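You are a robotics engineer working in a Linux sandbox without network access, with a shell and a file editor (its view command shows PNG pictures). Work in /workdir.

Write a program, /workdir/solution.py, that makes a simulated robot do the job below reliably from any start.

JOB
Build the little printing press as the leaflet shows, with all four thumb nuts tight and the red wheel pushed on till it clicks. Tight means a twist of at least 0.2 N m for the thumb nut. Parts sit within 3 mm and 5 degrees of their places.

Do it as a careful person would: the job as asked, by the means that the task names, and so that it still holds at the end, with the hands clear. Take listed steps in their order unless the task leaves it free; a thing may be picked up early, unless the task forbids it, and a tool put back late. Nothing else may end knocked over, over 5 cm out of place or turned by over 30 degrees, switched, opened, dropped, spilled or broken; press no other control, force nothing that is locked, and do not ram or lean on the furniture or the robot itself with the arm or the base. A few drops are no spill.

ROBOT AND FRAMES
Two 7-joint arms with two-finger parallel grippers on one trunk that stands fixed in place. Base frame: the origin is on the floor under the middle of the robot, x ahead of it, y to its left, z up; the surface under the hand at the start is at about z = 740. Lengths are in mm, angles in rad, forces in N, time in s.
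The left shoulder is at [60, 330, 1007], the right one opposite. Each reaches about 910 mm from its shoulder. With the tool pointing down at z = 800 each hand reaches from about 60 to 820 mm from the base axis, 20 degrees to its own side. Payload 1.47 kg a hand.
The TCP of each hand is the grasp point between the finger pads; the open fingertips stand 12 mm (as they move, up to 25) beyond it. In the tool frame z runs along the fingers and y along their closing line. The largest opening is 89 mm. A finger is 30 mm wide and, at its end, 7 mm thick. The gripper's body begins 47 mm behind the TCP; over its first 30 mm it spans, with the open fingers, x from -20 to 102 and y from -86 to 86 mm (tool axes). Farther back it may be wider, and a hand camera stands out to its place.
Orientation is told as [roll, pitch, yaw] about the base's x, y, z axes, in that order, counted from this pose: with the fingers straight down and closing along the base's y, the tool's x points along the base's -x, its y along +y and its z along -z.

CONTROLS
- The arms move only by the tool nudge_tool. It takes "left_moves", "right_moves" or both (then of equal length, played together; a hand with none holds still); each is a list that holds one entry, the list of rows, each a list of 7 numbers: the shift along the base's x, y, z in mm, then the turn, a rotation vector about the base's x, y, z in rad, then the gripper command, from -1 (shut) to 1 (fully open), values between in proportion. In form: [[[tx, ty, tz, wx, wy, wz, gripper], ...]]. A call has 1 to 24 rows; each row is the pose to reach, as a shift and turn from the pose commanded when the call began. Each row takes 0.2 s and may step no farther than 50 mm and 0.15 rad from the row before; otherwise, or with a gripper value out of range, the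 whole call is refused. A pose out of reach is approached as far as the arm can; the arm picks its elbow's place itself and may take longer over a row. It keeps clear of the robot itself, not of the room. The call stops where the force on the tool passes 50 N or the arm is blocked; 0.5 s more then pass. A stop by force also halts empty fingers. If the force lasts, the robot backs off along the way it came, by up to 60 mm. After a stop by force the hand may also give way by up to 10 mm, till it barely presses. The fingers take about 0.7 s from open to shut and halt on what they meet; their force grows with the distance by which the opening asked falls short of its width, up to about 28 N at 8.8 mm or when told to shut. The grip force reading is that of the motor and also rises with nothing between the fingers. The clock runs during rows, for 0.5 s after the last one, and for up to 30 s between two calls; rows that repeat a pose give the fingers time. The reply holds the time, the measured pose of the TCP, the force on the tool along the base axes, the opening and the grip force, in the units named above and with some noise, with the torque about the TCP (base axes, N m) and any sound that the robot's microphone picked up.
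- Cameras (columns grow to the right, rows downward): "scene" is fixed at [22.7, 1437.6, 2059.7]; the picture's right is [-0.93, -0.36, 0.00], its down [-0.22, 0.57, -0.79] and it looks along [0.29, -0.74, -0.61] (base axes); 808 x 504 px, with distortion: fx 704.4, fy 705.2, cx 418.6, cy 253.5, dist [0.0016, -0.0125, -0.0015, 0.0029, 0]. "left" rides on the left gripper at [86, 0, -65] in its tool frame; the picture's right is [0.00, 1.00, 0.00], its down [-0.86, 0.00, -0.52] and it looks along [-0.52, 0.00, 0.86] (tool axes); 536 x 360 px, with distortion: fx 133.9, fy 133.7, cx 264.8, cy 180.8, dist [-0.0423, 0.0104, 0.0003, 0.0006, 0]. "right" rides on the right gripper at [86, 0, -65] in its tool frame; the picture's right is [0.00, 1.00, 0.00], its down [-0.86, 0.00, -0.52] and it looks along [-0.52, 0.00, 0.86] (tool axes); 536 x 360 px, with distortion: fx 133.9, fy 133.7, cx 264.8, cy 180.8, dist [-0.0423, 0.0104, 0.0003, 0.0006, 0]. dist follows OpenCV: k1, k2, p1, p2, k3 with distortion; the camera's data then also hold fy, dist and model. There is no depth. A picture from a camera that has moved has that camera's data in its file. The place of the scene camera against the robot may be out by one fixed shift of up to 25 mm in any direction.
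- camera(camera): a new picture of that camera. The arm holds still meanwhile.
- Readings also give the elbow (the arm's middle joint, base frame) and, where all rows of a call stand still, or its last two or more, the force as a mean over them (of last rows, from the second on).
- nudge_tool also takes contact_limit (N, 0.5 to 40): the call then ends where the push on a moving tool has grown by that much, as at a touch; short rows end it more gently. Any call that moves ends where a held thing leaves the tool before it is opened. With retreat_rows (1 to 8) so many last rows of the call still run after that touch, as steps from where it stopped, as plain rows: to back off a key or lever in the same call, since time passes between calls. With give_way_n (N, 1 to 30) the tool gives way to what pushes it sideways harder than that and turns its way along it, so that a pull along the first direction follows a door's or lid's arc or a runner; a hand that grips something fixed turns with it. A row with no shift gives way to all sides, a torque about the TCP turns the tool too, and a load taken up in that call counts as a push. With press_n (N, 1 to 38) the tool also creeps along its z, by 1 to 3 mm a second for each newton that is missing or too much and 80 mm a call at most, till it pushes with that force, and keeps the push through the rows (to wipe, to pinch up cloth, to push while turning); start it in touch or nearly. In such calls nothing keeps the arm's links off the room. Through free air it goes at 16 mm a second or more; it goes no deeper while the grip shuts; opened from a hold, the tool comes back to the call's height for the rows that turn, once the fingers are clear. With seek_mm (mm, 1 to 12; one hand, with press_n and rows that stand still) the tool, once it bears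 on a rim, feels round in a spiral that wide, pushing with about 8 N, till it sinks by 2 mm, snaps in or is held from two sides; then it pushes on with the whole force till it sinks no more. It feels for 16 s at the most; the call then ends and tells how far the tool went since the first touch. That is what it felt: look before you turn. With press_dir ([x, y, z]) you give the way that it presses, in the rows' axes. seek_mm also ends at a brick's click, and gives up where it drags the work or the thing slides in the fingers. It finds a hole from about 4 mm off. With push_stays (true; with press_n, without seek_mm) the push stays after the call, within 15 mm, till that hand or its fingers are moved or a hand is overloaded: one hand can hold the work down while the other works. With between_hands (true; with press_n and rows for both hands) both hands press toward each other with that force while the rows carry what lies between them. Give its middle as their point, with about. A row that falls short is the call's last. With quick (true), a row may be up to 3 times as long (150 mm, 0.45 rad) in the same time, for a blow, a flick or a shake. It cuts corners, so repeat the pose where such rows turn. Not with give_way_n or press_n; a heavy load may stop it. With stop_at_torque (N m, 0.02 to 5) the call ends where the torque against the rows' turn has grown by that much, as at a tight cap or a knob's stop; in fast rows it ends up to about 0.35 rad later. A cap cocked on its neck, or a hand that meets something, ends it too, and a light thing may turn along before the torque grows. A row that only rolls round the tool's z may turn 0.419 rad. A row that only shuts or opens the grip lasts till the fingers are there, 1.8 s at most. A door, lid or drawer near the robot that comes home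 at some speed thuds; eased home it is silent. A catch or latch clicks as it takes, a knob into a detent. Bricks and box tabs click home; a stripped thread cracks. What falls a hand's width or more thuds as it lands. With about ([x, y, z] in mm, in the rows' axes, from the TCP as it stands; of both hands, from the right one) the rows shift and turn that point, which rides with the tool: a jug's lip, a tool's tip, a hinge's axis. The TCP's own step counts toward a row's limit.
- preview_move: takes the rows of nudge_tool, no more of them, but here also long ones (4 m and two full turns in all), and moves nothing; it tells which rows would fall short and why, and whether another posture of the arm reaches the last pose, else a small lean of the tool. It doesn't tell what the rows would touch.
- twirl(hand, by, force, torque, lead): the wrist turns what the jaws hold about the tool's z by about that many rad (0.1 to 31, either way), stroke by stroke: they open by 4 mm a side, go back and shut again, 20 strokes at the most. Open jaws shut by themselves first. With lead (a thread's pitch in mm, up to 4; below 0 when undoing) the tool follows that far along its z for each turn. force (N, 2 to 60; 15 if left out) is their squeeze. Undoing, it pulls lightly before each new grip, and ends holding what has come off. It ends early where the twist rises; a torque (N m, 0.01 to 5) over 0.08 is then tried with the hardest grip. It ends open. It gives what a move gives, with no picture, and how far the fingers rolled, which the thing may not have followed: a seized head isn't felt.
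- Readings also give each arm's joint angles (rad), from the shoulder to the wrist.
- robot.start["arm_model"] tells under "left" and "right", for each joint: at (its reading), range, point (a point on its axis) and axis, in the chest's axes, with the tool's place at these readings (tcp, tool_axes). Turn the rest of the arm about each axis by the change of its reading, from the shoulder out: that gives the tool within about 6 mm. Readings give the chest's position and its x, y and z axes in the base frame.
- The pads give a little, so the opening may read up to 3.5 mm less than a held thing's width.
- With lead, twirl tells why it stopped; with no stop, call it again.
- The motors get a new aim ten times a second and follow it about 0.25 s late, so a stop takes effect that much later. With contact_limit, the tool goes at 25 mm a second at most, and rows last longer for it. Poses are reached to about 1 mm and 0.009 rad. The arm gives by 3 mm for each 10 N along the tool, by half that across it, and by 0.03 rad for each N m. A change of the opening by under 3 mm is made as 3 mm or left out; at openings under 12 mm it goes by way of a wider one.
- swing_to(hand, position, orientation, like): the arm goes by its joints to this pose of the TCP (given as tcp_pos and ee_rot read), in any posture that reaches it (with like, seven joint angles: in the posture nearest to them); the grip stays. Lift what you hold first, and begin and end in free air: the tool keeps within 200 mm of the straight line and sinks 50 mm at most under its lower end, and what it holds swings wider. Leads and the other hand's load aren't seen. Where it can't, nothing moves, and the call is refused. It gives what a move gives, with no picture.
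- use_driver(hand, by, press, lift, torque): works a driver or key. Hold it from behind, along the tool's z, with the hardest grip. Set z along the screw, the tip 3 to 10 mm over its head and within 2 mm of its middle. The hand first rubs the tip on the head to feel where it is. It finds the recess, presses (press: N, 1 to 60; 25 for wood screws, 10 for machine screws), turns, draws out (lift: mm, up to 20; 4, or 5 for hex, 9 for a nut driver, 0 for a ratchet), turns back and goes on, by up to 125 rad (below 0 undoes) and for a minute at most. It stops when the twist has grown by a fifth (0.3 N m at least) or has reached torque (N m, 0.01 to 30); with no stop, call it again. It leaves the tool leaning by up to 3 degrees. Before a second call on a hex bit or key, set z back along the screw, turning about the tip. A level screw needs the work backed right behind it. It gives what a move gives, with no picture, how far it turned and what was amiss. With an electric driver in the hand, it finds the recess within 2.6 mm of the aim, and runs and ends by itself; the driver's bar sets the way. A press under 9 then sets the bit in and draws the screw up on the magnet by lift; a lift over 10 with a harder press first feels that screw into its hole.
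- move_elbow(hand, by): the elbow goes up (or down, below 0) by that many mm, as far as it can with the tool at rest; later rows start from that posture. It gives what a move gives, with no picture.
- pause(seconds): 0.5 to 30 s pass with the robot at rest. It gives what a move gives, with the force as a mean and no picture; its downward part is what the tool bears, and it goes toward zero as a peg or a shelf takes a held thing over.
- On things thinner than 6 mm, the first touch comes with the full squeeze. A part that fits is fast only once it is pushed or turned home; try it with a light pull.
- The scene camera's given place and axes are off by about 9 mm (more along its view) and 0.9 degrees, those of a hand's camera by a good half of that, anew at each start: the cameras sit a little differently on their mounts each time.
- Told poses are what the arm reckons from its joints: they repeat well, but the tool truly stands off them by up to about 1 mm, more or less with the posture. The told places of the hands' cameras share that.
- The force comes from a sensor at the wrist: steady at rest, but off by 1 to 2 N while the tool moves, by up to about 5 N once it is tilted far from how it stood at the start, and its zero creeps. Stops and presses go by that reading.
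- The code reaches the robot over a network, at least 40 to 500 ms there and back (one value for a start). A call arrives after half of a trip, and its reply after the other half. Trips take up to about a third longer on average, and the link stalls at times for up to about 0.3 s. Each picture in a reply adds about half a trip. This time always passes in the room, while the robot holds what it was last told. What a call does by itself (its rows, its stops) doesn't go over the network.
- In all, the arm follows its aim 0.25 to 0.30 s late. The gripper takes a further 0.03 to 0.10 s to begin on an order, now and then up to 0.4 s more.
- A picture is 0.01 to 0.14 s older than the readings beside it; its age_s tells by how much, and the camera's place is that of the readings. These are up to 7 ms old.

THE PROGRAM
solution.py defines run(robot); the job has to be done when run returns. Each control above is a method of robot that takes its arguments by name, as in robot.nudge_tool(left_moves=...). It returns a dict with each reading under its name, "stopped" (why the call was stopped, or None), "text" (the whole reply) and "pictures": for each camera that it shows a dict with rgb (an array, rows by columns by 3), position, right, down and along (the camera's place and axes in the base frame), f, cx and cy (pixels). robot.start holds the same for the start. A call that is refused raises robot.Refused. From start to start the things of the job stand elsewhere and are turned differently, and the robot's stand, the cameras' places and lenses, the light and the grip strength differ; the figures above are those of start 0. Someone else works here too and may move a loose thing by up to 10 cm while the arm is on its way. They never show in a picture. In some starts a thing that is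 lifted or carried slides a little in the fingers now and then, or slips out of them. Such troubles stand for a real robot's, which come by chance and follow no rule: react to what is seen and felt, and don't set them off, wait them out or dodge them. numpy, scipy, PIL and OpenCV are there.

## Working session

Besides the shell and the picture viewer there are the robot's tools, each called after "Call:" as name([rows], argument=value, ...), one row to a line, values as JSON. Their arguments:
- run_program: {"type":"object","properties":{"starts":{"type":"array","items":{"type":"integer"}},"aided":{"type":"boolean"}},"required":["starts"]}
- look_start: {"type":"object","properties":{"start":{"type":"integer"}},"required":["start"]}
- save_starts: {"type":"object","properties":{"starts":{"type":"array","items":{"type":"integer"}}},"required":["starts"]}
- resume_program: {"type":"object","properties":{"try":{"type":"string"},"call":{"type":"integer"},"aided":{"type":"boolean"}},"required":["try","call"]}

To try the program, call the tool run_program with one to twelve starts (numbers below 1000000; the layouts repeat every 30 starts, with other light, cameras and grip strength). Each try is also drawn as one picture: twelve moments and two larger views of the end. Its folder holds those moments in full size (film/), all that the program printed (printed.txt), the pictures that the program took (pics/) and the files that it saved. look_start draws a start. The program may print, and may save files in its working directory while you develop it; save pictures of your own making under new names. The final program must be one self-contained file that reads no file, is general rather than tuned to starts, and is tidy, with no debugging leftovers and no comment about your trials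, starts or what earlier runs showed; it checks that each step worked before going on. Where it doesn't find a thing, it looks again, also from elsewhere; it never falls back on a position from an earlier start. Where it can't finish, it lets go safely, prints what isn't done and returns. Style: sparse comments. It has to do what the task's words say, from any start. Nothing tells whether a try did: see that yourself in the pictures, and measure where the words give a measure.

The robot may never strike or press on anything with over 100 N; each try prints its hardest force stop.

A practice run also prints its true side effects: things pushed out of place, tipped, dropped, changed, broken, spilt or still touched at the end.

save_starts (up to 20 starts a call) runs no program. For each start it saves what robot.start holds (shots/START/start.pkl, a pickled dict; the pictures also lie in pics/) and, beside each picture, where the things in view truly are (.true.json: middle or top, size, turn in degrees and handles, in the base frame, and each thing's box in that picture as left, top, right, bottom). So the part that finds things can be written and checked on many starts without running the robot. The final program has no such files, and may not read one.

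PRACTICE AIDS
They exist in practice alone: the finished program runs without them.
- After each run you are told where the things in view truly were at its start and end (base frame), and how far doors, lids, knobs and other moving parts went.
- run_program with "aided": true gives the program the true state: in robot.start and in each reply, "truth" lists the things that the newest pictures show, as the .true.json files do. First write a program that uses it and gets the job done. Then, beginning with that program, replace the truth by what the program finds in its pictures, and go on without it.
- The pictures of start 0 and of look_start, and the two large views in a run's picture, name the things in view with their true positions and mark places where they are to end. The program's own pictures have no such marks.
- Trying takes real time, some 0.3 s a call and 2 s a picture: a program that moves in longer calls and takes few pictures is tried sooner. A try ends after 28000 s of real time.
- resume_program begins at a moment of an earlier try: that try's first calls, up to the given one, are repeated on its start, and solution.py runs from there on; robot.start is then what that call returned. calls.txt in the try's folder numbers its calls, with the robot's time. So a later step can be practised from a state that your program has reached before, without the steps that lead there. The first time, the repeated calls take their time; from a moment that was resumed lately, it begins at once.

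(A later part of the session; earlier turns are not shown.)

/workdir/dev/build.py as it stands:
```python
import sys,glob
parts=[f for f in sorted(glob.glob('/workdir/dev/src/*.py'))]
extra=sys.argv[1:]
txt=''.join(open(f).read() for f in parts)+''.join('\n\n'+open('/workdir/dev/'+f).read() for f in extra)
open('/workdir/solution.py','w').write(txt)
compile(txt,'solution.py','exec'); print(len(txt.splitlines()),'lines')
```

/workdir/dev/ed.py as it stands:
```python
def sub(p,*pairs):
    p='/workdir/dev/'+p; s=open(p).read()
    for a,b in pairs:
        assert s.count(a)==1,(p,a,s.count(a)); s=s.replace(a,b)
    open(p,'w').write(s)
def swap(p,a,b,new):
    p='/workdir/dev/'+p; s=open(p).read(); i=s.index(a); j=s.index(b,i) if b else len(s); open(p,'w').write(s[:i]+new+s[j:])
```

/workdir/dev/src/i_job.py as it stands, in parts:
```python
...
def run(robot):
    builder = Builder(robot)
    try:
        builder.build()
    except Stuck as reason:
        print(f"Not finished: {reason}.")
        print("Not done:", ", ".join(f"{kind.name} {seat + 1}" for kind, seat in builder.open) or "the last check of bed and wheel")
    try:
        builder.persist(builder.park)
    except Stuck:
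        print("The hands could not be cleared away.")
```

```bash
cd /workdir/runs/039_start1096; cut -c1-200 log.txt
```

```text
  78    201 search_near [369.  40.]
  84    212   swing left
  86    214   near [369.  40.] ['thumb nut@[368.  41. 748.] lie0 '] missing []
  86    214 thumb nut@[368.  41. 748.]
  86    214 take <right thumb nut@[368.  41. 748.] w24.8 gap49 d0 [ -0.  -0. -80.]->[ 0. -0.  0.]>
  88    222   swing left
  92    227   swing right
  94    230   examine 0.53 [-0.6 -0.1  0.1  0.  -0.  -0. ] 
  95    235   creep [-0.5 -0.2 -0.5] [ 0.3 -0.6  0.4] 
  97    239   held gap 24.3 
  97    239 set_down right
  99    243   load 0.48 [-0.1 -0.1  0.1  0.   0.2  0. ] 
 101    247   .. nudge_tool stop= None heard= None REACH [('right', array([120.,  40., 770.]), array([ 0., -1., -1.]))]
 101    247   creep [-0.3 -0.   5.9] [-0.2 -0.4  0.2] 
 104    256 search_near [369.  40.]
 105    258   swing left
 111    268   forget thumb nut@[120.  39. 747.]
 111    268   near [369.  40.] [] missing ['thumb nut']
 111    268 search_near [120.  39.]
 113    274   swing left
 116    280   swing right
 122    289   near [120.  39.] ['thumb nut@[119.  39. 747.] lie0 '] missing []
 122    289 ['thumb nut@[510. 413. 748.]', 'thumb nut@[759. 505. 748.]', 'thumb nut@[507. 106. 747.]', 'thumb nut@[119.  39. 747.]']
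 122    289 shift
 122    289   take <right thumb nut@[119.  39. 747.] w24.8 gap49 d0 [  0.   0. -79.]->[ 0. -0.  0.]>
 125    296     examine 0.4 [ 0.2 -0.3  0.1  0.   0.  -0. ] 
 126    302     creep [-0.3 -0.2  0.4] [-0.4 -0.2 -0.1] 
 128    306     held gap 24.8 
 128    306   set_down right 0.0
 130    310     load 0.74 [ 0.1 -0.1 -0.3 -0.  -0.2  0. ] 
 132    314     creep [ 0.6 -0.3  4.3] [-0.1 -0.3  0.7] STOP
 134    318 ['thumb nut@[510. 413. 748.]', 'thumb nut@[759. 505. 748.]', 'thumb nut@[507. 106. 747.]', 'thumb nut@[371.  40. 748.]']
 134    318 thumb nut@[371.  40. 748.]
 134    318 take
```

```bash
cd /workdir/dev; cat > e1.py <<'E'
from ed import sub
sub('src/i_job.py',("""    except Stuck as reason:
        print(f"Not finished""","""    except Exception as reason:
        print(f"Not finished"""))
E
python e1.py; python build.py xlog.py; df -h /workdir | tail -1; du -sh /workdir/runs
```

```text
2166 lines
/dev/vda        252G  7.1G   75G   9% /
5.5G	/workdir/runs
```

Call:
run_program(starts=[1110,1111,1112,1113,1114,1115,1116,1117,1118,1119,1120,1121])

```text
start 1110: the program ran to its end; ended at 1890 s after 634 calls; force stops 0; side effects: none; picture: runs/040_start1110/film.png
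truly, at the start (base frame, mm): bronze bearing middle [452.0, -98.0, 750.0], turned 0.0 degrees; white bearing middle [373.0, -361.0, 753.0], turned -21.0 degrees; black bridge middle [473.0, -328.0, 753.0], turned -170.0 degrees; bronze bearing middle [805.0, -235.0, 750.0], turned -43.0 degrees; white bearing middle [567.0, -285.0, 753.0], turned 48.0 degrees; black bridge middle [497.0, -472.0, 753.0], turned -180.0 degrees; drive roller middle [652.0, 122.0, 766.0], turned -74.0 degrees; dark top roller middle [645.0, 198.0, 768.0], turned -74.0 degrees; orange guide roller middle [627.0, 263.0, 757.0], turned -74.0 degrees; orange guide roller middle [613.0, 311.0, 757.0], turned -74.0 degrees; brown press bed middle [710.0, -420.0, 767.0], turned -85.0 degrees; thumb nut middle [485.0, -221.0, 747.0], turned 1.0 degrees; thumb nut middle [533.0, -145.0, 747.0], turned 125.0 degrees; thumb nut middle [782.0, 279.0, 747.0], turned -135.0 degrees; red hand wheel middle [816.0, -13.0, 798.0], turned -76.0 degrees
truly, at the end (base frame, mm): white bearing middle [710.0, -100.0, 853.0], turned -90.0 degrees; black bridge middle [590.0, -100.0, 881.0], turned -90.0 degrees; bronze bearing middle [590.0, -100.0, 801.0], turned -90.0 degrees; white bearing middle [590.0, -100.0, 853.0], turned -90.0 degrees; black bridge middle [710.0, -100.0, 881.0], turned -90.0 degrees; drive roller middle [637.0, -101.0, 804.0], turned -90.0 degrees; dark top roller middle [651.0, -100.0, 848.0], turned 90.0 degrees; orange guide roller middle [649.0, -180.0, 813.0], turned 90.0 degrees; orange guide roller middle [651.0, -20.0, 813.0], turned 90.0 degrees; brown press bed middle [651.0, -101.0, 833.0], turned -90.0 degrees; thumb nut middle [710.0, -58.0, 883.0], turned -147.0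 degrees; thumb nut middle [710.0, -142.0, 883.0], turned 99.0 degrees; thumb nut middle [590.0, -142.0, 883.0], turned 33.0 degrees; thumb nut middle [590.0, -58.0, 883.0], turned 162.0 degrees; red hand wheel middle [561.0, -101.0, 804.0], turned -90.0 degrees

start 1111: the program ran to its end; ended at 1808 s after 686 calls; force stops 0; side effects: none; picture: runs/040_start1111/film.png
truly, at the start (base frame, mm): bronze bearing middle [447.0, -208.0, 750.0], turned 69.0 degrees; white bearing middle [791.0, -156.0, 753.0], turned -148.0 degrees; black bridge middle [392.0, -324.0, 753.0], turned -103.0 degrees; bronze bearing middle [765.0, -335.0, 750.0], turned 96.0 degrees; white bearing middle [517.0, -457.0, 753.0], turned -74.0 degrees; black bridge middle [436.0, -523.0, 753.0], turned -34.0 degrees; drive roller middle [645.0, 53.0, 766.0], turned -97.0 degrees; dark top roller middle [669.0, 126.0, 768.0], turned -97.0 degrees; orange guide roller middle [677.0, 192.0, 757.0], turned -97.0 degrees; orange guide roller middle [684.0, 242.0, 757.0], turned -97.0 degrees; brown press bed middle [747.0, -503.0, 767.0], turned -82.0 degrees; thumb nut middle [518.0, -133.0, 747.0], turned -49.0 degrees; thumb nut middle [408.0, 107.0, 747.0], turned 10.0 degrees; thumb nut middle [466.0, 255.0, 747.0], turned -16.0 degrees; red hand wheel middle [805.0, 56.0, 798.0], turned -67.0 degrees
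truly, at the end (base frame, mm): white bearing middle [710.0, -149.0, 853.0], turned 90.0 degrees; black bridge middle [710.0, -150.0, 881.0], turned -90.0 degrees; bronze bearing middle [590.0, -150.0, 801.0], turned 90.0 degrees; white bearing middle [590.0, -150.0, 853.0], turned -90.0 degrees; black bridge middle [590.0, -149.0, 881.0], turned 90.0 degrees; drive roller middle [636.0, -150.0, 804.0], turned -90.0 degrees; dark top roller middle [651.0, -149.0, 848.0], turned -90.0 degrees; orange guide roller middle [651.0, -230.0, 813.0], turned 90.0 degrees; orange guide roller middle [651.0, -70.0, 813.0], turned 90.0 degrees; brown press bed middle [651.0, -149.0, 833.0], turned -90.0 degrees; thumb nut middle [710.0, -192.0, 883.0], turned -10.0 degrees; thumb nut middle [710.0, -108.0, 883.0], turned -138.0 degrees; thumb nut middle [590.0, -108.0, 883.0], turned -90.0 degrees; red hand wheel middle [805.0, 56.0, 798.0], turned -67.0 degrees; bed rest middle [696.0, -484.0, 748.0], turned -60.0 degrees
Not finished: no thumb nut was found.
Not done: thumb nut 4, wheel 1

start 1112: the program ran to its end; ended at 1729 s after 629 calls; force stops 0; side effects: none; picture: runs/040_start1112/film.png
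truly, at the start (base frame, mm): bronze bearing middle [514.0, -191.0, 750.0], turned -131.0 degrees; black bridge middle [428.0, -290.0, 753.0], turned 1.0 degrees; bronze bearing middle [375.0, -375.0, 750.0], turned 70.0 degrees; white bearing middle [515.0, -469.0, 753.0], turned 98.0 degrees; black bridge middle [504.0, -560.0, 753.0], turned -43.0 degrees; drive roller middle [673.0, 19.0, 766.0], turned -95.0 degrees; dark top roller middle [693.0, 92.0, 768.0], turned -95.0 degrees; orange guide roller middle [698.0, 159.0, 757.0], turned -95.0 degrees; orange guide roller middle [702.0, 209.0, 757.0], turned -95.0 degrees; brown press bed middle [730.0, -489.0, 767.0], turned -85.0 degrees; thumb nut middle [482.0, -115.0, 747.0], turned 118.0 degrees; thumb nut middle [387.0, -14.0, 747.0], turned 138.0 degrees; thumb nut middle [449.0, 111.0, 747.0], turned -174.0 degrees; thumb nut middle [434.0, 203.0, 747.0], turned 80.0 degrees; red hand wheel middle [804.0, -29.0, 798.0], turned -93.0 degrees
truly, at the end (base frame, mm): white bearing middle [710.0, -200.0, 853.0], turned -90.0 degrees; black bridge middle [710.0, -200.0, 881.0], turned 90.0 degrees; bronze bearing middle [590.0, -200.0, 801.0], turned 90.0 degrees; white bearing middle [590.0, -200.0, 853.0], turned 90.0 degrees; black bridge middle [589.0, -200.0, 881.0], turned 90.0 degrees; dark top roller middle [651.0, -200.0, 848.0], turned 90.0 degrees; orange guide roller middle [650.0, -280.0, 813.0], turned -90.0 degrees; orange guide roller middle [650.0, -120.0, 813.0], turned 90.0 degrees; brown press bed middle [650.0, -199.0, 833.0], turned -90.0 degrees; thumb nut middle [590.0, -242.0, 883.0], turned -45.0 degrees; thumb nut middle [590.0, -158.0, 883.0], turned -89.0 degrees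; thumb nut middle [710.0, -158.0, 883.0], turned -47.0 degrees; thumb nut middle [710.0, -242.0, 883.0], turned -86.0 degrees; red hand wheel middle [561.0, -199.0, 804.0], turned -90.0 degrees; bed rest middle [700.0, -521.0, 748.0], turned -84.0 degrees

start 1113: the program ran to its end; ended at 1705 s after 630 calls; force stops 0; side effects: none; picture: runs/040_start1113/film.png
truly, at the start (base frame, mm): bronze bearing middle [541.0, -218.0, 750.0], turned -16.0 degrees; white bearing middle [533.0, -323.0, 753.0], turned 101.0 degrees; black bridge middle [459.0, -202.0, 753.0], turned 136.0 degrees; bronze bearing middle [400.0, -35.0, 750.0], turned 135.0 degrees; white bearing middle [345.0, -299.0, 753.0], turned 137.0 degrees; black bridge middle [537.0, -475.0, 753.0], turned -96.0 degrees; drive roller middle [653.0, 111.0, 766.0], turned -96.0 degrees; dark top roller middle [675.0, 184.0, 768.0], turned -96.0 degrees; orange guide roller middle [682.0, 251.0, 757.0], turned -96.0 degrees; orange guide roller middle [687.0, 301.0, 757.0], turned -96.0 degrees; brown press bed middle [692.0, -329.0, 765.0], turned -168.0 degrees; thumb nut middle [786.0, -110.0, 747.0], turned 160.0 degrees; thumb nut middle [484.0, 28.0, 747.0], turned 85.0 degrees; thumb nut middle [449.0, -114.0, 747.0], turned 141.0 degrees; thumb nut middle [475.0, 109.0, 747.0], turned 60.0 degrees; red hand wheel middle [813.0, 112.0, 798.0], turned -72.0 degrees
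truly, at the end (base frame, mm): bronze bearing middle [590.0, -100.0, 801.0], turned -90.0 degrees; white bearing middle [710.0, -100.0, 853.0], turned -90.0 degrees; black bridge middle [590.0, -99.0, 881.0], turned 90.0 degrees; white bearing middle [590.0, -100.0, 853.0], turned -90.0 degrees; black bridge middle [710.0, -99.0, 881.0], turned -90.0 degrees; drive roller middle [637.0, -100.0, 804.0], turned -90.0 degrees; dark top roller middle [651.0, -100.0, 848.0], turned 90.0 degrees; orange guide roller middle [651.0, -180.0, 813.0], turned 90.0 degrees; orange guide roller middle [651.0, -20.0, 813.0], turned 90.0 degrees; brown press bed middle [651.0, -100.0, 833.0], turned -90.0 degrees; thumb nut middle [710.0, -142.0, 883.0], turned -8.0 degrees; thumb nut middle [590.0, -58.0, 883.0], turned -86.0 degrees; thumb nut middle [710.0, -58.0, 883.0], turned -121.0 degrees; thumb nut middle [590.0, -142.0, 883.0], turned -119.0 degrees; red hand wheel middle [561.0, -100.0, 804.0], turned -90.0 degrees

start 1114: the program ran to its end; ended at 1558 s after 578 calls; force stops 0; side effects: none; picture: runs/040_start1114/film.png
truly, at the start (base frame, mm): bronze bearing middle [414.0, -6.0, 750.0], turned -87.0 degrees; black bridge middle [432.0, -318.0, 753.0], turned 94.0 degrees; bronze bearing middle [460.0, -34.0, 750.0], turned -63.0 degrees; white bearing middle [539.0, -257.0, 753.0], turned -122.0 degrees; black bridge middle [591.0, -201.0, 753.0], turned -92.0 degrees; drive roller middle [646.0, 185.0, 766.0], turned -75.0 degrees; dark top roller middle [640.0, 262.0, 768.0], turned -75.0 degrees; orange guide roller middle [622.0, 326.0, 757.0], turned -75.0 degrees; orange guide roller middle [609.0, 374.0, 757.0],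 turned -75.0 degrees; brown press bed middle [728.0, -261.0, 767.0], turned -89.0 degrees; thumb nut middle [783.0, 424.0, 747.0], turned 155.0 degrees; thumb nut middle [519.0, 55.0, 747.0], turned -87.0 degrees; thumb nut middle [502.0, 248.0, 747.0], turned 60.0 degrees; thumb nut middle [446.0, 199.0, 747.0], turned 48.0 degrees; red hand wheel middle [794.0, 80.0, 798.0], turned -93.0 degrees; roller rest middle [636.0, 276.0, 748.0], turned -75.0 degrees
truly, at the end (base frame, mm): bronze bearing middle [590.0, 0.0, 801.0], turned -90.0 degrees; black bridge middle [591.0, 0.0, 881.0], turned 90.0 degrees; white bearing middle [590.0, 0.0, 853.0], turned -89.0 degrees; black bridge middle [710.0, 1.0, 881.0], turned 90.0 degrees; drive roller middle [637.0, 0.0, 804.0], turned -90.0 degrees; dark top roller middle [650.0, 1.0, 848.0], turned 90.0 degrees; orange guide roller middle [650.0, 80.0, 813.0], turned -90.0 degrees; orange guide roller middle [649.0, -80.0, 813.0], turned -90.0 degrees; brown press bed middle [651.0, 0.0, 833.0], turned -90.0 degrees; thumb nut middle [590.0, -42.0, 883.0], turned 76.0 degrees; thumb nut middle [590.0, 42.0, 883.0], turned 17.0 degrees; thumb nut middle [710.0, -42.0, 883.0], turned 18.0 degrees; thumb nut middle [710.0, 42.0, 883.0], turned -58.0 degrees; red hand wheel middle [561.0, 0.0, 804.0], turned -90.0 degrees; roller rest middle [636.0, 276.0, 748.0], turned -75.0 degrees

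start 1115: the program ran to its end; ended at 1820 s after 602 calls; force stops 0; side effects: none; picture: runs/040_start1115/film.png
truly, at the start (base frame, mm): bronze bearing middle [446.0, -203.0, 750.0], turned -134.0 degrees; white bearing middle [445.0, -476.0, 753.0], turned -100.0 degrees; black bridge middle [669.0, -622.0, 753.0], turned 124.0 degrees; bronze bearing middle [512.0, -288.0, 750.0], turned -3.0 degrees; white bearing middle [502.0, -462.0, 753.0], turned -20.0 degrees; black bridge middle [602.0, -369.0, 753.0], turned -116.0 degrees; drive roller middle [642.0, 70.0, 766.0], turned -105.0 degrees; dark top roller middle [674.0, 139.0, 768.0], turned -105.0 degrees; orange guide roller middle [692.0, 203.0, 757.0], turned -105.0 degrees; orange guide roller middle [704.0, 252.0, 757.0], turned -105.0 degrees; brown press bed middle [747.0, -423.0, 767.0], turned -104.0 degrees; thumb nut middle [483.0, 119.0, 747.0], turned 42.0 degrees; thumb nut middle [524.0, -193.0, 747.0], turned 84.0 degrees; thumb nut middle [414.0, -60.0, 747.0], turned -4.0 degrees; red hand wheel middle [833.0, 68.0, 798.0], turned -80.0 degrees
truly, at the end (base frame, mm): white bearing middle [590.0, -150.0, 853.0], turned -90.0 degrees; black bridge middle [710.0, -149.0, 881.0], turned 90.0 degrees; bronze bearing middle [590.0, -150.0, 801.0], turned -90.0 degrees; black bridge middle [590.0, -150.0, 881.0], turned 90.0 degrees; drive roller middle [637.0, -150.0, 804.0], turned -90.0 degrees; dark top roller middle [651.0, -150.0, 848.0], turned 90.0 degrees; orange guide roller middle [650.0, -230.0, 813.0], turned 90.0 degrees; orange guide roller middle [651.0, -70.0, 813.0], turned 90.0 degrees; brown press bed middle [651.0, -149.0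, 833.0], turned -90.0 degrees; thumb nut middle [710.0, -108.0, 883.0], turned -155.0 degrees; thumb nut middle [590.0, -108.0, 883.0], turned -137.0 degrees; thumb nut middle [590.0, -192.0, 883.0], turned -72.0 degrees; thumb nut middle [710.0, -192.0, 883.0], turned 117.0 degrees; red hand wheel middle [561.0, -150.0, 804.0], turned -90.0 degrees

start 1116: the program ran to its end; ended at 1717 s after 573 calls; force stops 0; side effects: none; picture: runs/040_start1116/film.png
truly, at the start (base frame, mm): bronze bearing middle [518.0, -313.0, 750.0], turned -146.0 degrees; white bearing middle [381.0, -388.0, 753.0], turned -163.0 degrees; black bridge middle [541.0, -501.0, 753.0], turned -23.0 degrees; white bearing middle [474.0, -610.0, 753.0], turned -10.0 degrees; black bridge middle [423.0, -689.0, 753.0], turned -116.0 degrees; drive roller middle [661.0, -91.0, 766.0], turned -96.0 degrees; dark top roller middle [683.0, -18.0, 768.0], turned -96.0 degrees; orange guide roller middle [689.0, 49.0, 757.0], turned -96.0 degrees; orange guide roller middle [694.0, 98.0, 757.0], turned -96.0 degrees; brown press bed middle [772.0, -553.0, 767.0], turned -100.0 degrees; thumb nut middle [478.0, 85.0, 747.0], turned 175.0 degrees; thumb nut middle [805.0, 144.0, 747.0], turned 138.0 degrees; thumb nut middle [517.0, -225.0, 747.0], turned -98.0 degrees; thumb nut middle [502.0, -151.0, 747.0], turned 157.0 degrees; red hand wheel middle [807.0, -50.0, 798.0], turned -90.0 degrees
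truly, at the end (base frame, mm): bronze bearing middle [590.0, -300.0, 801.0], turned 90.0 degrees; white bearing middle [710.0, -300.0, 853.0], turned -90.0 degrees; black bridge middle [710.0, -299.0, 881.0], turned 90.0 degrees; white bearing middle [590.0, -300.0, 853.0], turned 90.0 degrees; black bridge middle [590.0, -300.0, 881.0], turned -90.0 degrees; drive roller middle [637.0, -300.0, 804.0], turned -90.0 degrees; dark top roller middle [650.0, -300.0, 848.0], turned 90.0 degrees; orange guide roller middle [650.0, -380.0, 813.0], turned 90.0 degrees; brown press bed middle [650.0, -300.0, 833.0], turned -90.0 degrees; thumb nut middle [710.0, -342.0, 883.0], turned -5.0 degrees; thumb nut middle [590.0, -342.0, 883.0], turned 29.0 degrees; thumb nut middle [710.0, -258.0, 883.0], turned -3.0 degrees; red hand wheel middle [561.0, -300.0, 804.0], turned -90.0 degrees

start 1117: the program ran to its end; ended at 1624 s after 562 calls; force stops 0; side effects: none; picture: runs/040_start1117/film.png
truly, at the start (base frame, mm): bronze bearing middle [464.0, -455.0, 750.0], turned -98.0 degrees; white bearing middle [429.0, -175.0, 753.0], turned -111.0 degrees; black bridge middle [445.0, -381.0, 753.0], turned -153.0 degrees; white bearing middle [539.0, -63.0, 753.0], turned 51.0 degrees; black bridge middle [513.0, -311.0, 753.0], turned 178.0 degrees; drive roller middle [658.0, 144.0, 766.0], turned -98.0 degrees; dark top roller middle [682.0, 216.0, 768.0], turned -98.0 degrees; orange guide roller middle [691.0, 283.0, 757.0], turned -98.0 degrees; orange guide roller middle [698.0, 332.0, 757.0], turned -98.0 degrees; brown press bed middle [758.0, -335.0, 767.0], turned -79.0 degrees; thumb nut middle [463.0, -107.0, 747.0], turned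 -57.0 degrees; thumb nut middle [609.0, 61.0, 747.0], turned -147.0 degrees; thumb nut middle [534.0, 14.0, 747.0], turned -83.0 degrees; thumb nut middle [499.0, 242.0, 747.0], turned -98.0 degrees; red hand wheel middle [805.0, 76.0, 798.0], turned -79.0 degrees
truly, at the end (base frame, mm): bronze bearing middle [590.0, -100.0, 801.0], turned -90.0 degrees; white bearing middle [710.0, -100.0, 853.0], turned -90.0 degrees; black bridge middle [710.0, -100.0, 881.0], turned 90.0 degrees; white bearing middle [590.0, -100.0, 853.0], turned 90.0 degrees; black bridge middle [590.0, -100.0, 881.0], turned -90.0 degrees; drive roller middle [637.0, -100.0, 804.0], turned -90.0 degrees; dark top roller middle [650.0, -100.0, 848.0], turned -90.0 degrees; orange guide roller middle [650.0, -180.0, 813.0], turned 90.0 degrees; orange guide roller middle [651.0, -20.0, 813.0], turned 90.0 degrees; brown press bed middle [651.0, -100.0, 833.0], turned -90.0 degrees; thumb nut middle [710.0, -58.0, 883.0], turned 26.0 degrees; thumb nut middle [590.0, -142.0, 883.0], turned -32.0 degrees; thumb nut middle [710.0, -142.0, 883.0], turned -55.0 degrees; thumb nut middle [590.0, -58.0, 883.0], turned 76.0 degrees; red hand wheel middle [561.0, -100.0, 804.0], turned -90.0 degrees

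start 1118: the program ran to its end; ended at 1712 s after 619 calls; force stops 0; side effects: none; picture: runs/040_start1118/film.png
truly, at the start (base frame, mm): bronze bearing middle [606.0, -368.0, 750.0], turned -107.0 degrees; white bearing middle [426.0, -305.0, 753.0], turned -125.0 degrees; black bridge middle [502.0, -524.0, 753.0], turned 148.0 degrees; bronze bearing middle [491.0, -87.0, 750.0], turned -137.0 degrees; white bearing middle [551.0, -607.0, 753.0], turned -58.0 degrees; black bridge middle [638.0, -594.0, 753.0], turned 80.0 degrees; drive roller middle [654.0, 96.0, 766.0], turned -101.0 degrees; dark top roller middle [682.0, 167.0, 768.0], turned -101.0 degrees; orange guide roller middle [695.0, 232.0, 757.0], turned -101.0 degrees; orange guide roller middle [704.0, 282.0, 757.0], turned -101.0 degrees; brown press bed middle [728.0, -390.0, 767.0], turned -84.0 degrees; thumb nut middle [416.0, 42.0, 747.0], turned 10.0 degrees; thumb nut middle [878.0, 169.0, 747.0], turned -93.0 degrees; thumb nut middle [539.0, -21.0, 747.0], turned -6.0 degrees; thumb nut middle [566.0, 198.0, 747.0], turned 117.0 degrees; red hand wheel middle [795.0, 7.0, 798.0], turned -89.0 degrees
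truly, at the end (base frame, mm): white bearing middle [590.0, -150.0, 853.0], turned -90.0 degrees; black bridge middle [710.0, -149.0, 881.0], turned -90.0 degrees; bronze bearing middle [590.0, -150.0, 801.0], turned -90.0 degrees; black bridge middle [589.0, -150.0, 881.0], turned 90.0 degrees; drive roller middle [637.0, -150.0, 804.0], turned -90.0 degrees; dark top roller middle [651.0, -150.0, 848.0], turned 90.0 degrees; orange guide roller middle [651.0, -230.0, 813.0], turned 90.0 degrees; orange guide roller middle [650.0, -70.0, 813.0], turned 90.0 degrees; brown press bed middle [651.0, -151.0, 833.0], turned -90.0 degrees; thumb nut middle [590.0, -192.0, 883.0], turned 53.0 degrees; thumb nut middle [590.0, -108.0, 883.0], turned -45.0 degrees; thumb nut middle [710.0, -108.0, 883.0], turned 49.0 degrees; thumb nut middle [710.0, -192.0, 883.0], turned -158.0 degrees; red hand wheel middle [561.0, -150.0, 804.0], turned -90.0 degrees

start 1119: the program ran to its end; ended at 2040 s after 688 calls; force stops 0; side effects: none; picture: runs/040_start1119/film.png
truly, at the start (base frame, mm): bronze bearing middle [610.0, -172.0, 750.0], turned 71.0 degrees; white bearing middle [791.0, -86.0, 753.0], turned 97.0 degrees; black bridge middle [473.0, -5.0, 753.0], turned 23.0 degrees; bronze bearing middle [619.0, -382.0, 750.0], turned 151.0 degrees; white bearing middle [429.0, -119.0, 753.0], turned 94.0 degrees; black bridge middle [501.0, -207.0, 753.0], turned -71.0 degrees; drive roller middle [661.0, 203.0, 766.0], turned -99.0 degrees; dark top roller middle [687.0, 275.0, 768.0], turned -99.0 degrees; orange guide roller middle [697.0, 341.0, 757.0], turned -99.0 degrees; orange guide roller middle [705.0, 390.0, 757.0], turned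 -99.0 degrees; brown press bed middle [783.0, -376.0, 762.0], turned 3.0 degrees; thumb nut middle [409.0, 236.0, 747.0], turned 9.0 degrees; thumb nut middle [502.0, 110.0, 747.0], turned -101.0 degrees; thumb nut middle [487.0, 197.0, 747.0], turned 47.0 degrees; thumb nut middle [666.0, 483.0, 747.0], turned 92.0 degrees; red hand wheel middle [803.0, 58.0, 798.0], turned -55.0 degrees
truly, at the end (base frame, mm): white bearing middle [590.0, 0.0, 853.0], turned 90.0 degrees; black bridge middle [589.0, 0.0, 881.0], turned -90.0 degrees; bronze bearing middle [590.0, 0.0, 801.0], turned -90.0 degrees; white bearing middle [710.0, 0.0, 853.0], turned -90.0 degrees; black bridge middle [710.0, -1.0, 881.0], turned -90.0 degrees; drive roller middle [637.0, 0.0, 804.0], turned -90.0 degrees; dark top roller middle [651.0, 1.0, 848.0], turned 90.0 degrees; orange guide roller middle [650.0, -80.0, 813.0], turned -90.0 degrees; orange guide roller middle [650.0, 80.0, 813.0], turned -90.0 degrees; brown press bed middle [651.0, 0.0, 833.0], turned 90.0 degrees; thumb nut middle [710.0, -42.0, 883.0], turned 29.0 degrees; thumb nut middle [590.0, 42.0, 883.0], turned 80.0 degrees; thumb nut middle [590.0, -42.0, 883.0], turned -142.0 degrees; thumb nut middle [710.0, 42.0, 883.0], turned 2.0 degrees; red hand wheel middle [561.0, 0.0, 804.0], turned -90.0 degrees

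start 1120: the program ran to its end; ended at 1643 s after 601 calls; force stops 0; side effects: none; picture: runs/040_start1120/film.png
truly, at the start (base frame, mm): bronze bearing middle [566.0, -42.0, 750.0], turned -116.0 degrees; black bridge middle [478.0, -409.0, 753.0], turned 87.0 degrees; bronze bearing middle [521.0, -184.0, 750.0], turned -154.0 degrees; white bearing middle [566.0, -425.0, 753.0], turned 66.0 degrees; black bridge middle [527.0, -542.0, 753.0], turned -97.0 degrees; drive roller middle [675.0, 17.0, 766.0], turned -91.0 degrees; dark top roller middle [690.0, 91.0, 768.0], turned -91.0 degrees; orange guide roller middle [691.0, 158.0, 757.0], turned -91.0 degrees; orange guide roller middle [692.0, 208.0, 757.0], turned -91.0 degrees; brown press bed middle [775.0, -499.0, 763.0], turned 101.0 degrees; thumb nut middle [583.0, 289.0, 747.0], turned 76.0 degrees; thumb nut middle [462.0, 85.0, 747.0], turned 157.0 degrees; thumb nut middle [477.0, 179.0, 747.0], turned -164.0 degrees; thumb nut middle [517.0, -108.0, 747.0], turned -76.0 degrees; red hand wheel middle [790.0, -130.0, 798.0], turned -70.0 degrees; roller rest middle [690.0, 106.0, 748.0], turned -91.0 degrees
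truly, at the end (base frame, mm): black bridge middle [710.0, -200.0, 881.0], turned 90.0 degrees; bronze bearing middle [590.0, -200.0, 801.0], turned 90.0 degrees; white bearing middle [590.0, -200.0, 853.0], turned 90.0 degrees; black bridge middle [591.0, -200.0, 881.0], turned -90.0 degrees; drive roller middle [637.0, -200.0, 804.0], turned -90.0 degrees; dark top roller middle [650.0, -199.0, 848.0], turned -90.0 degrees; orange guide roller middle [651.0, -120.0, 813.0], turned 90.0 degrees; orange guide roller middle [650.0, -279.0, 813.0], turned 90.0 degrees; brown press bed middle [650.0, -200.0, 833.0], turned 90.0 degrees; thumb nut middle [590.0, -242.0, 883.0], turned -119.0 degrees; thumb nut middle [710.0, -242.0, 883.0], turned -6.0 degrees; thumb nut middle [710.0, -158.0, 883.0], turned -38.0 degrees; thumb nut middle [590.0, -158.0, 883.0], turned 41.0 degrees; red hand wheel middle [561.0, -200.0, 804.0], turned -90.0 degrees

start 1121: the program ran to its end; ended at 2057 s after 700 calls; force stops 0; side effects: none; picture: runs/040_start1121/film.png
truly, at the start (base frame, mm): bronze bearing middle [433.0, -80.0, 750.0], turned -5.0 degrees; white bearing middle [724.0, -571.0, 753.0], turned 16.0 degrees; black bridge middle [430.0, -256.0, 753.0], turned -46.0 degrees; bronze bearing middle [517.0, -506.0, 750.0], turned -109.0 degrees; white bearing middle [613.0, -534.0, 753.0], turned 44.0 degrees; black bridge middle [502.0, -391.0, 753.0], turned 56.0 degrees; drive roller middle [672.0, 83.0, 766.0], turned -88.0 degrees; dark top roller middle [683.0, 159.0, 768.0], turned -88.0 degrees; orange guide roller middle [681.0, 226.0, 757.0], turned -88.0 degrees; orange guide roller middle [679.0, 276.0, 757.0],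 turned -88.0 degrees; brown press bed middle [678.0, -359.0, 767.0], turned -116.0 degrees; thumb nut middle [541.0, 286.0, 747.0], turned 132.0 degrees; thumb nut middle [504.0, 45.0, 747.0], turned -54.0 degrees; thumb nut middle [415.0, 118.0, 747.0], turned 22.0 degrees; red hand wheel middle [817.0, 93.0, 798.0], turned -114.0 degrees; roller rest middle [683.0, 174.0, 748.0], turned -88.0 degrees
truly, at the end (base frame, mm): bronze bearing middle [590.0, -100.0, 801.0], turned -90.0 degrees; white bearing middle [590.0, -100.0, 853.0], turned 90.0 degrees; black bridge middle [590.0, -99.0, 881.0], turned -90.0 degrees; black bridge middle [710.0, -100.0, 881.0], turned 90.0 degrees; drive roller middle [637.0, -100.0, 804.0], turned -90.0 degrees; dark top roller middle [651.0, -100.0, 848.0], turned -90.0 degrees; orange guide roller middle [649.0, -20.0, 813.0], turned 90.0 degrees; orange guide roller middle [650.0, -180.0, 813.0], turned -90.0 degrees; brown press bed middle [650.0, -100.0, 833.0], turned 90.0 degrees; thumb nut middle [710.0, -58.0, 883.0], turned -7.0 degrees; thumb nut middle [590.0, -58.0, 883.0], turned -38.0 degrees; thumb nut middle [590.0, -142.0, 883.0], turned -138.0 degrees; thumb nut middle [710.0, -142.0, 883.0], turned 147.0 degrees; red hand wheel middle [561.0, -100.0, 804.0], turned -90.0 degrees; bed rest middle [678.0, -359.0, 748.0], turned -116.0 degrees
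```

```bash
cd /workdir/dev; python summ.py 040 | grep -v truth-est | grep -v "centre_bed: bed\|wheel: snap" | cut -c1-170 | awk '/^==/{n=0} n++<14'
```

```text
== 040_start1110  634   1890 end; cpu 103 MB 258
  27 : make_room thumb nut@[ 747. -138.  748.]
  27 : rake thumb nut@[ 747. -138.  748.]
  42 : examine 0.34 [-5.9 -5.5 -0.3  0.  -0.  -2. ] 
  50 : examine 0.34 [ 5.8 -5.7 -0.  -0.   0.   0.6] 
  50 : put_back right
  149 mount guide roller 0: gauge [ 1.8  0.1 -3.1] 0.66 2.6 
  170 mount guide roller 1: gauge [ 0.9 -1.  -3.3] 0.71 2.7 
  614 push_home wheel: .. nudge_tool stop= stopped in row 20 (left hand): the held thing left the tool; the commanded pose is now the measured one heard= None  [('left', 
  tighten calls [43, 55, 46, 42]
== 040_start1111  686   1808 end; cpu 114 MB 306
  27 : make_room thumb nut@[ 773. -212.  748.]
  27 : make_room white bearing@[ 792. -156.  753.]
  27 : rake thumb nut@[ 773. -212.  748.]
  42 : examine 0.28 [ 2.1 -5.1 -0.2 -0.   0.  -0.1] 
  42 : put_back right
  57 : !! Trouble the thumb nut slipped
  65 : near [ 792. -217.] ['white bearing@[ 792. -156.  753.] lie0 ', 'thumb nut@[ 793. -217.  747.] lie0 '] missing []
  76 : .. nudge_tool stop= stopped in row 5 (right hand): the held thing left the tool; the commanded pose is now the measured one heard= thud  [('right', ar
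  76 : !! Trouble the thumb nut slipped
  83 : near [ 652. -136.] ['thumb nut@[ 622. -125.  785.] lie176 '] missing []
  83 : make_room thumb nut@[ 622. -125.  785.]
  83 : make_room white bearing@[ 792. -156.  753.]
  83 : rake white bearing@[ 792. -156.  753.]
== 040_start1112  629   1729 end; cpu 61 MB 269
  70 mount bronze bearing 1: !! Trouble the bronze bearing is not where it was
  78 mount bronze bearing 1: near [ 375. -375.] ['bridge@[ 428. -290.  753.] lie0 ', 'bronze bearing@[ 329. -347.  750.] lie0 '] missing []
  130 mount guide roller 0: !! Trouble the guide roller slipped
  139 mount guide roller 0: near [703. 209.] ['top roller@[693.  92. 768.] lie0 ', 'guide roller@[699. 159. 757.] lie0 ', 'guide roller@[703. 210. 757.] lie0 '] missing [
  194 mount bed 0: load 0.53 [1.6 0.  5.3 2.2 2.4 0. ] 
  224 mount bed 0: 4 stops
  334 mount bridge 1: .. nudge_tool stop= stopped in row 8 (right hand): the held thing left the tool; the commanded pose is now the measured one heard= thud  [('right', 
  334 mount bridge 1: !! Trouble the bridge slipped
  341 mount bridge 1: near [ 507. -548.] ['bridge@[ 504. -560.  753.] lie0 '] missing []
  tighten calls [41, 40, 46, 41]
== 040_start1113  630   1705 end; cpu 75 MB 257
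  27 : make_room thumb nut@[ 786. -109.  748.]
  27 : rake thumb nut@[ 786. -109.  748.]
  45 : examine 0.29 [ 3.8  1.8 -0.2  0.  -0.   0.1] 
  45 : put_back left
  48 : load 0.59 [-6.6  0.2  4.6  0.2 -1.3 -0.2] 
  168 mount bed 0: load 0.7 [ 0.   0.7  5.2 -1.3 -0.3  0. ] 
  194 mount top roller 0: load 0.39 [-1.5  0.3  3.8 -0.1  0.4 -0.5] 
  500 mount thumb nut 3: .. nudge_tool stop= stopped in row 8 (right hand): the held thing left the tool; the commanded pose is now the measured one heard= thud  [('right
  500 mount thumb nut 3: !! Trouble the thumb nut slipped
  507 mount thumb nut 3: near [546. -45.] ['thumb nut@[540. -35. 747.] lie0 '] missing []
  512 mount thumb nut 3: examine 0.11 [ 0.8 -0.7  0.5  0.   0.   0. ] 
  590 mount wheel 0: examine 0.11 [ 1.3 -0.2  0.9  0.  -0.  -0.9] 
  tighten calls [51, 43, 41, 56]
== 040_start1114  578   1558 end; cpu 55 MB 271
  175 mount bed 0: 6 stops
  191 mount top roller 0: load 0.31 [ 0.1  0.1  0.5  0.  -0.5  0.3] 
  tighten calls [42, 44, 40, 41]
== 040_start1115  602   1820 end; cpu 57 MB 269
  52 mount bronze bearing 0: !! Trouble the bronze bearing was missed
  59 mount bronze bearing 0: near [ 513. -289.] ['thumb nut@[ 524. -192.  748.] lie0 ', 'bronze bearing@[ 446. -203.  750.] lie0 ', 'bronze bearing@[ 471. -258.  750.] li
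  tighten calls [43, 43, 40, 48]
== 040_start1116  573   1717 end; cpu 69 MB 257
  34 : !! Trouble the bronze bearing was missed
  41 : near [ 772. -374.] ['bronze bearing@[ 790. -310.  750.] lie0 '] missing []
  175 mount bed 0: gauge [-1.2 -0.7 -4.4] 0.59 2.3 
  277 mount bridge 0: load 0.31 [-0.5  0.3  0.5  0.  -0.1 -0. ] 
  535 mount wheel 0: load 0.32 [ 0.6 -0.1 -0.8 -0.  -0.7  0.1] 
  542 push_home wheel: !! Trouble there is no free way
  tighten calls [38, 39, 40, 45]
== 040_start1117  562   1624 end; cpu 55 MB 256
  114 mount guide roller 0: gauge [ 1.9  0.  -3.2] 0.86 2.7 
  tighten calls [42, 44, 43, 40]
== 040_start1118  619   1712 end; cpu 58 MB 257
  146 mount bed 0: gauge [-0.7  0.  -3.1] 0.57 2.7 
  146 mount bed 0: 4 stops
  161 mount top roller 0: load 0.22 [-0.4 -0.1 -0.3 -0.  -0.5 -0.2] 
  281 mount thumb nut 0: .. nudge_tool stop= stopped in row 6 (right hand): the held thing left the tool; the commanded pose is now the measured one heard= None  [('right
  281 mount thumb nut 0: !! Trouble the thumb nut slipped
  288 mount thumb nut 0: near [416.  41.] ['thumb nut@[505. 111. 752.] lie90 '] missing []
  348 mount thumb nut 1: !! Trouble the thumb nut is not where it was
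  356 mount thumb nut 1: near [566. 197.] ['thumb nut@[505. 111. 752.] lie90 ', 'thumb nut@[565. 197. 748.] lie0 '] missing []
  366 mount thumb nut 1: load 0.51 [-1.5  0.1  3.3  0.   0.2  0. ] 
  420 mount thumb nut 2: examine -0.04 [-0.1 -0.8 -0.   0.   0.  -0. ] 
  501 mount thumb nut 3: near [430.   1.] ['thumb nut@[431.  -0. 747.] lie0 '] missing []
  561 mount wheel 0: examine 0.08 [ 0.9  0.3  0.5 -0.   0.  -1. ] 
  574 mount wheel 0: gauge [ 4.7  0.5 -1. ] 0.42 2.9 
== 040_start1119  688   2040 end; cpu 67 MB 270
  560 mount wheel 0: load 0.61 [-2.4  1.1  6.6 -0.4 -0.9  0.1] 
  617 mount wheel 0: gauge [ 1.5 -0.1 -0. ] 0.06 -2.5 
  621 mount wheel 0: gauge [-1.3 -0.1 -0.2] 0.05 -2.6 
  621 mount wheel 0: !! Trouble the wheel is not in its seat
  627 mount wheel 0: near [556.   0.] ['wheel@[466.   4. 750.] lie90 '] missing []
  627 mount wheel 0: 13 stops
  tighten calls [44, 45, 62, 42]
== 040_start1120  601   1643 end; cpu 63 MB 271
  169 mount bed 0: load 0.63 [-1.9 -0.9  6.   2.  -0.1 -0.3] 
  310 mount thumb nut 0: !! Trouble the thumb nut slipped
  317 mount thumb nut 0: near [ 516. -109.] ['thumb nut@[ 515. -107.  747.] lie0 '] missing []
  507 mount thumb nut 3: load 0.32 [ 0.2  0.2 -0.1 -0.   0.   0. ] 
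  593 push_home wheel: .. nudge_tool stop= stopped in row 21 (left hand): the held thing left the tool; the commanded pose is now the measured one heard= None  [('left', 
  tighten calls [42, 41, 42, 40]
== 040_start1121  700   2057 end; cpu 110 MB 257
  27 : make_room thumb nut@[783. -82. 747.]
  27 : rake thumb nut@[783. -82. 747.]
  42 : examine 0.49 [-5.1 -8.   0.1  0.   0.  -0.1] 
  50 : examine 0.53 [-3.4 -6.4 -0.   0.   0.   1.4] 
  58 : put_back right
  116 mount bronze bearing 1: !! Trouble the bronze bearing slipped
  123 mount bronze bearing 1: near [433. -81.] ['thumb nut@[400.  20. 748.] lie0 ', 'bronze bearing@[433. -80. 750.] lie0 '] missing []
  527 mount thumb nut 3: !! Trouble the thumb nut slipped
  536 mount thumb nut 3: near [504.  45.] ['thumb nut@[505.  45. 747.] lie0 '] missing []
  543 mount thumb nut 3: .. nudge_tool stop= stopped in row 5 (right hand): the held thing left the tool; the commanded pose is now the measured one heard= None  [('right
  543 mount thumb nut 3: !! Trouble the thumb nut slipped
  550 mount thumb nut 3: near [504.  45.] ['thumb nut@[476.  73. 747.] lie180 '] missing []
  570 mount thumb nut 3: near [430. -10.] ['thumb nut@[429. -11. 752.] lie90 '] missing []
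```

```bash
cd /workdir/runs/040_start1111; awk '$1>=27 && $1<=175' log.txt | grep -v "frame \[" | cut -c1-190 | head -120; grep -n "search" log.txt | tail -30 | cut -c1-150
```

```text
  27     49   F [ 650.79 -149.47  740.01] -0.05 [218. -30.] 16 things []
  27     49 shift
  27     49 make_room thumb nut@[ 773. -212.  748.]
  27     49 make_room white bearing@[ 792. -156.  753.]
  27     49 rake thumb nut@[ 773. -212.  748.]
  27     49   take <right guide roller@[678. 193. 757.] w18 gap28 d0 [ -7. -54. 173.]->[ -4. -26.  -6.]>
  30     73     examine 0.49 [-0.1 -0.3  0.   0.   0.  -0.5] 
  31     78     creep [-0.6 -0.3  0.3] [ 0.3 -0.2  0.2] 
  33     82     held gap 17.8 
  36     93   load 0.6 [-0.1  0.7 -0.1 -0.3  0.   0.2] 
  38     98   creep [-0.5  0.6 -0.5] [-0.2 -0.3  0.1] 
  39    102   creep [ 0.1 -0.4  0.5] [-0.3  0.  -0.1] 
  42    105   examine 0.28 [ 2.1 -5.1 -0.2 -0.   0.  -0.1] 
  42    105   put_back right
  42    105     set_down right
  45    117       load 0.72 [-0.  -0.6 -0.7  0.1  0.2 -0.1] 
  47    121       creep [0.8 0.6 3.9] [0.2 0.4 1. ] STOP
  49    126 shift
  49    126   take <right thumb nut@[ 792. -217.  748.] w24.8 gap49 d0 [   6.   -8. -143.]->[ 0. 10.  0.]>
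  53    137     examine 0.49 [ 0.5  0.3 -0.2 -0.   0.  -0. ] 
  54    142     creep [-0.1  0.2 -0. ] [-0.3  0.  -0.1] 
  56    146     held gap 24.5 
  56    146   set_down right 0.0
  57    147     !! Trouble the thumb nut slipped
  57    147 forget thumb nut@[ 792. -217.  790.]
  57    147 search_near [ 792. -217.]
  65    162   near [ 792. -217.] ['white bearing@[ 792. -156.  753.] lie0 ', 'thumb nut@[ 793. -217.  747.] lie0 '] missing []
  65    162 shift
  65    162   take <right thumb nut@[ 793. -217.  747.] w24.8 gap49 d0 [ 6. -8. 40.]->[  0. -10.   0.]>
  70    178     examine 0.47 [ 0.2 -0.1  0.2  0.  -0.  -0. ] 
  71    183     creep [-0.1  0.3  0.9] [ 0.2 -0.1  0.3] 
  73    186     held gap 23.1 
  73    186   set_down right 0.0
  76    196     .. nudge_tool stop= stopped in row 5 (right hand): the held thing left the tool; the commanded pose is now the measured one heard= thud  [('right', array([ 647., -137.,  948.
  76    196     !! Trouble the thumb nut slipped
  76    196 forget thumb nut@[ 652. -136.  925.]
  76    196 search_near [ 652. -136.]
  83    209   near [ 652. -136.] ['thumb nut@[ 622. -125.  785.] lie176 '] missing []
  83    209 shift
  83    209 make_room thumb nut@[ 622. -125.  785.]
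  83    209 make_room white bearing@[ 792. -156.  753.]
  83    209 rake white bearing@[ 792. -156.  753.]
  83    209   take <right guide roller@[679. 193. 757.] w18 gap28 d0 [ -6. -45. 172.]->[  5. -36.   6.]>
  86    224     examine 0.45 [ 0.7  0.5  0.  -0.  -0.  -0.5] 
  87    230     creep [ 0.8 -0.4 -0.2] [0.  0.2 0.1] 
  89    234     held gap 17.8 
  92    245   load 0.6 [ 0.4  0.2 -0.1 -0.   0.3  0. ] 
  94    250   creep [0.1 0.4 0.2] [0.2 0.3 0.2] 
  95    254   creep [-0.3 -0.1  0.1] [-0.2  0.   0.1] 
  98    257   examine 0.29 [ 2.6 -7.5  0.1  0.   0.  36.3] 
  98    257   put_back right
  98    257     set_down right
 101    269       load 0.74 [-1.8 -0.6  0.9  0.2 -1.3 -0.2] 
 103    273       creep [0.5 0.4 3.5] [ 0.  -0.4  0.7] STOP
 105    277 shift
 105    277   take <right white bearing@[ 811. -164.  753.] w18.7 gap43 d0 [23. -9. 68.]->[-25.  -0. -90.]>
 109    293     forget white bearing@[ 811. -164.  753.] True
 109    293     !! Trouble the white bearing is not where it was
 109    293 search_near [ 811. -164.]
 118    312   near [ 811. -164.] ['white bearing@[ 811. -164.  753.] lie0 '] missing []
 118    312 shift
 118    312   take <right white bearing@[ 811. -164.  753.] w18.7 gap43 d0 [  16.  -12. -129.]->[-20.  -0.  90.]>
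 121    324     examine 0.56 [-0.1 -0.1 -0.  -0.  -0.  -0.3] 
 122    329     creep [0.  0.6 0.2] [-0.5  0.1  0. ] 
 124    333     held gap 18.9 
 124    333   set_down right 0.0
 128    345     load 0.74 [-0.8 -0.5 -0.2  0.   0.  -0. ] 
 130    348     !! Trouble the white bearing slipped
 130    348 forget white bearing@[430.   1. 768.]
 130    348 search_near [430.   1.]
 138    364   near [430.   1.] ['thumb nut@[408. 107. 748.] lie0 ', 'white bearing@[430.  -5. 753.] lie0 '] missing []
 138    364 shift
 138    364 make_room thumb nut@[ 622. -125.  785.]
 138    364 drag thumb nut@[ 622. -125.  785.]
 138    364   drag plan None None
 138    364 rake thumb nut@[ 622. -125.  785.]
 138    364 mount bronze bearing 0
 138    364   take <right bronze bearing@[ 448. -208.  750.] w18.7 gap43 d2 [  -0.   -0. -111.]->[  0.  -0. -90.]>
 141    379     examine 0.41 [ 0.2  0.1 -0.1 -0.  -0.   0.2] 
 142    385     creep [ 0.1  0.  -0.2] [-0.4  0.  -0.2] 
 144    388     held gap 18.9 
 144    388   set_in <right bronze bearing@[ 448. -208.  750.] w18.7 gap43 d2 [  -0.   -0. -111.]->[  0.  -0. -90.]> 0
 147    394     load 0.72 [ 0.9  0.9  0.1 -0.   0.2  0. ] 
 150    402     creep [ 0.5 -0.5 29.5] [ 0.1 -0.4 -0.4] STOP
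 152    410     creep [-0.1  0.1  0.8] [ 0.  -0.3 -0.1] 
 158    419 gauge [-0.7 -0.7 -3.5] 0.53 2.8 
 158    419 mount bronze bearing 1
 158    419   take <right bronze bearing@[ 765. -335.  750.] w18.7 gap43 d2 [ -0.   0. -84.]->[  0.  -0. -90.]>
 161    425     examine 0.38 [-0.   0.2 -0.1 -0.  -0.   0.3] 
 162    431     creep [0.1 0.7 0.3] [-0.2 -0.2 -0.1] 
 164    434     held gap 18.9 
 164    434   set_in <right bronze bearing@[ 765. -335.  750.] w18.7 gap43 d2 [ -0.  -0. -84.]->[  0.  -0. -90.]> 1
 167    440     load 0.69 [-0.3  0.4 -0.1 -0.  -0.1 -0. ] 
 170    445     creep [ 0.5  0.6 74.4] [0.4 0.  0.9] STOP
 172    451     creep [ 0.1 -0.9 69.9] [ 0.3 -0.4  0.3] STOP
 175    462     creep [0.5 0.  0.3] [-1.1 -1.7 -0.3] 
30:  57    147 search_near [ 792. -217.]
41:  76    196 search_near [ 652. -136.]
63: 109    293 search_near [ 811. -164.]
74: 130    348 search_near [430.   1.]
282: 550   1545 search_near [ 622. -125.]
285: 558   1566   search
290: 614   1668     search_near [240. 130.]
294: 623   1689     search_near [ 240. -130.]
300: 685   1800     searched False
```

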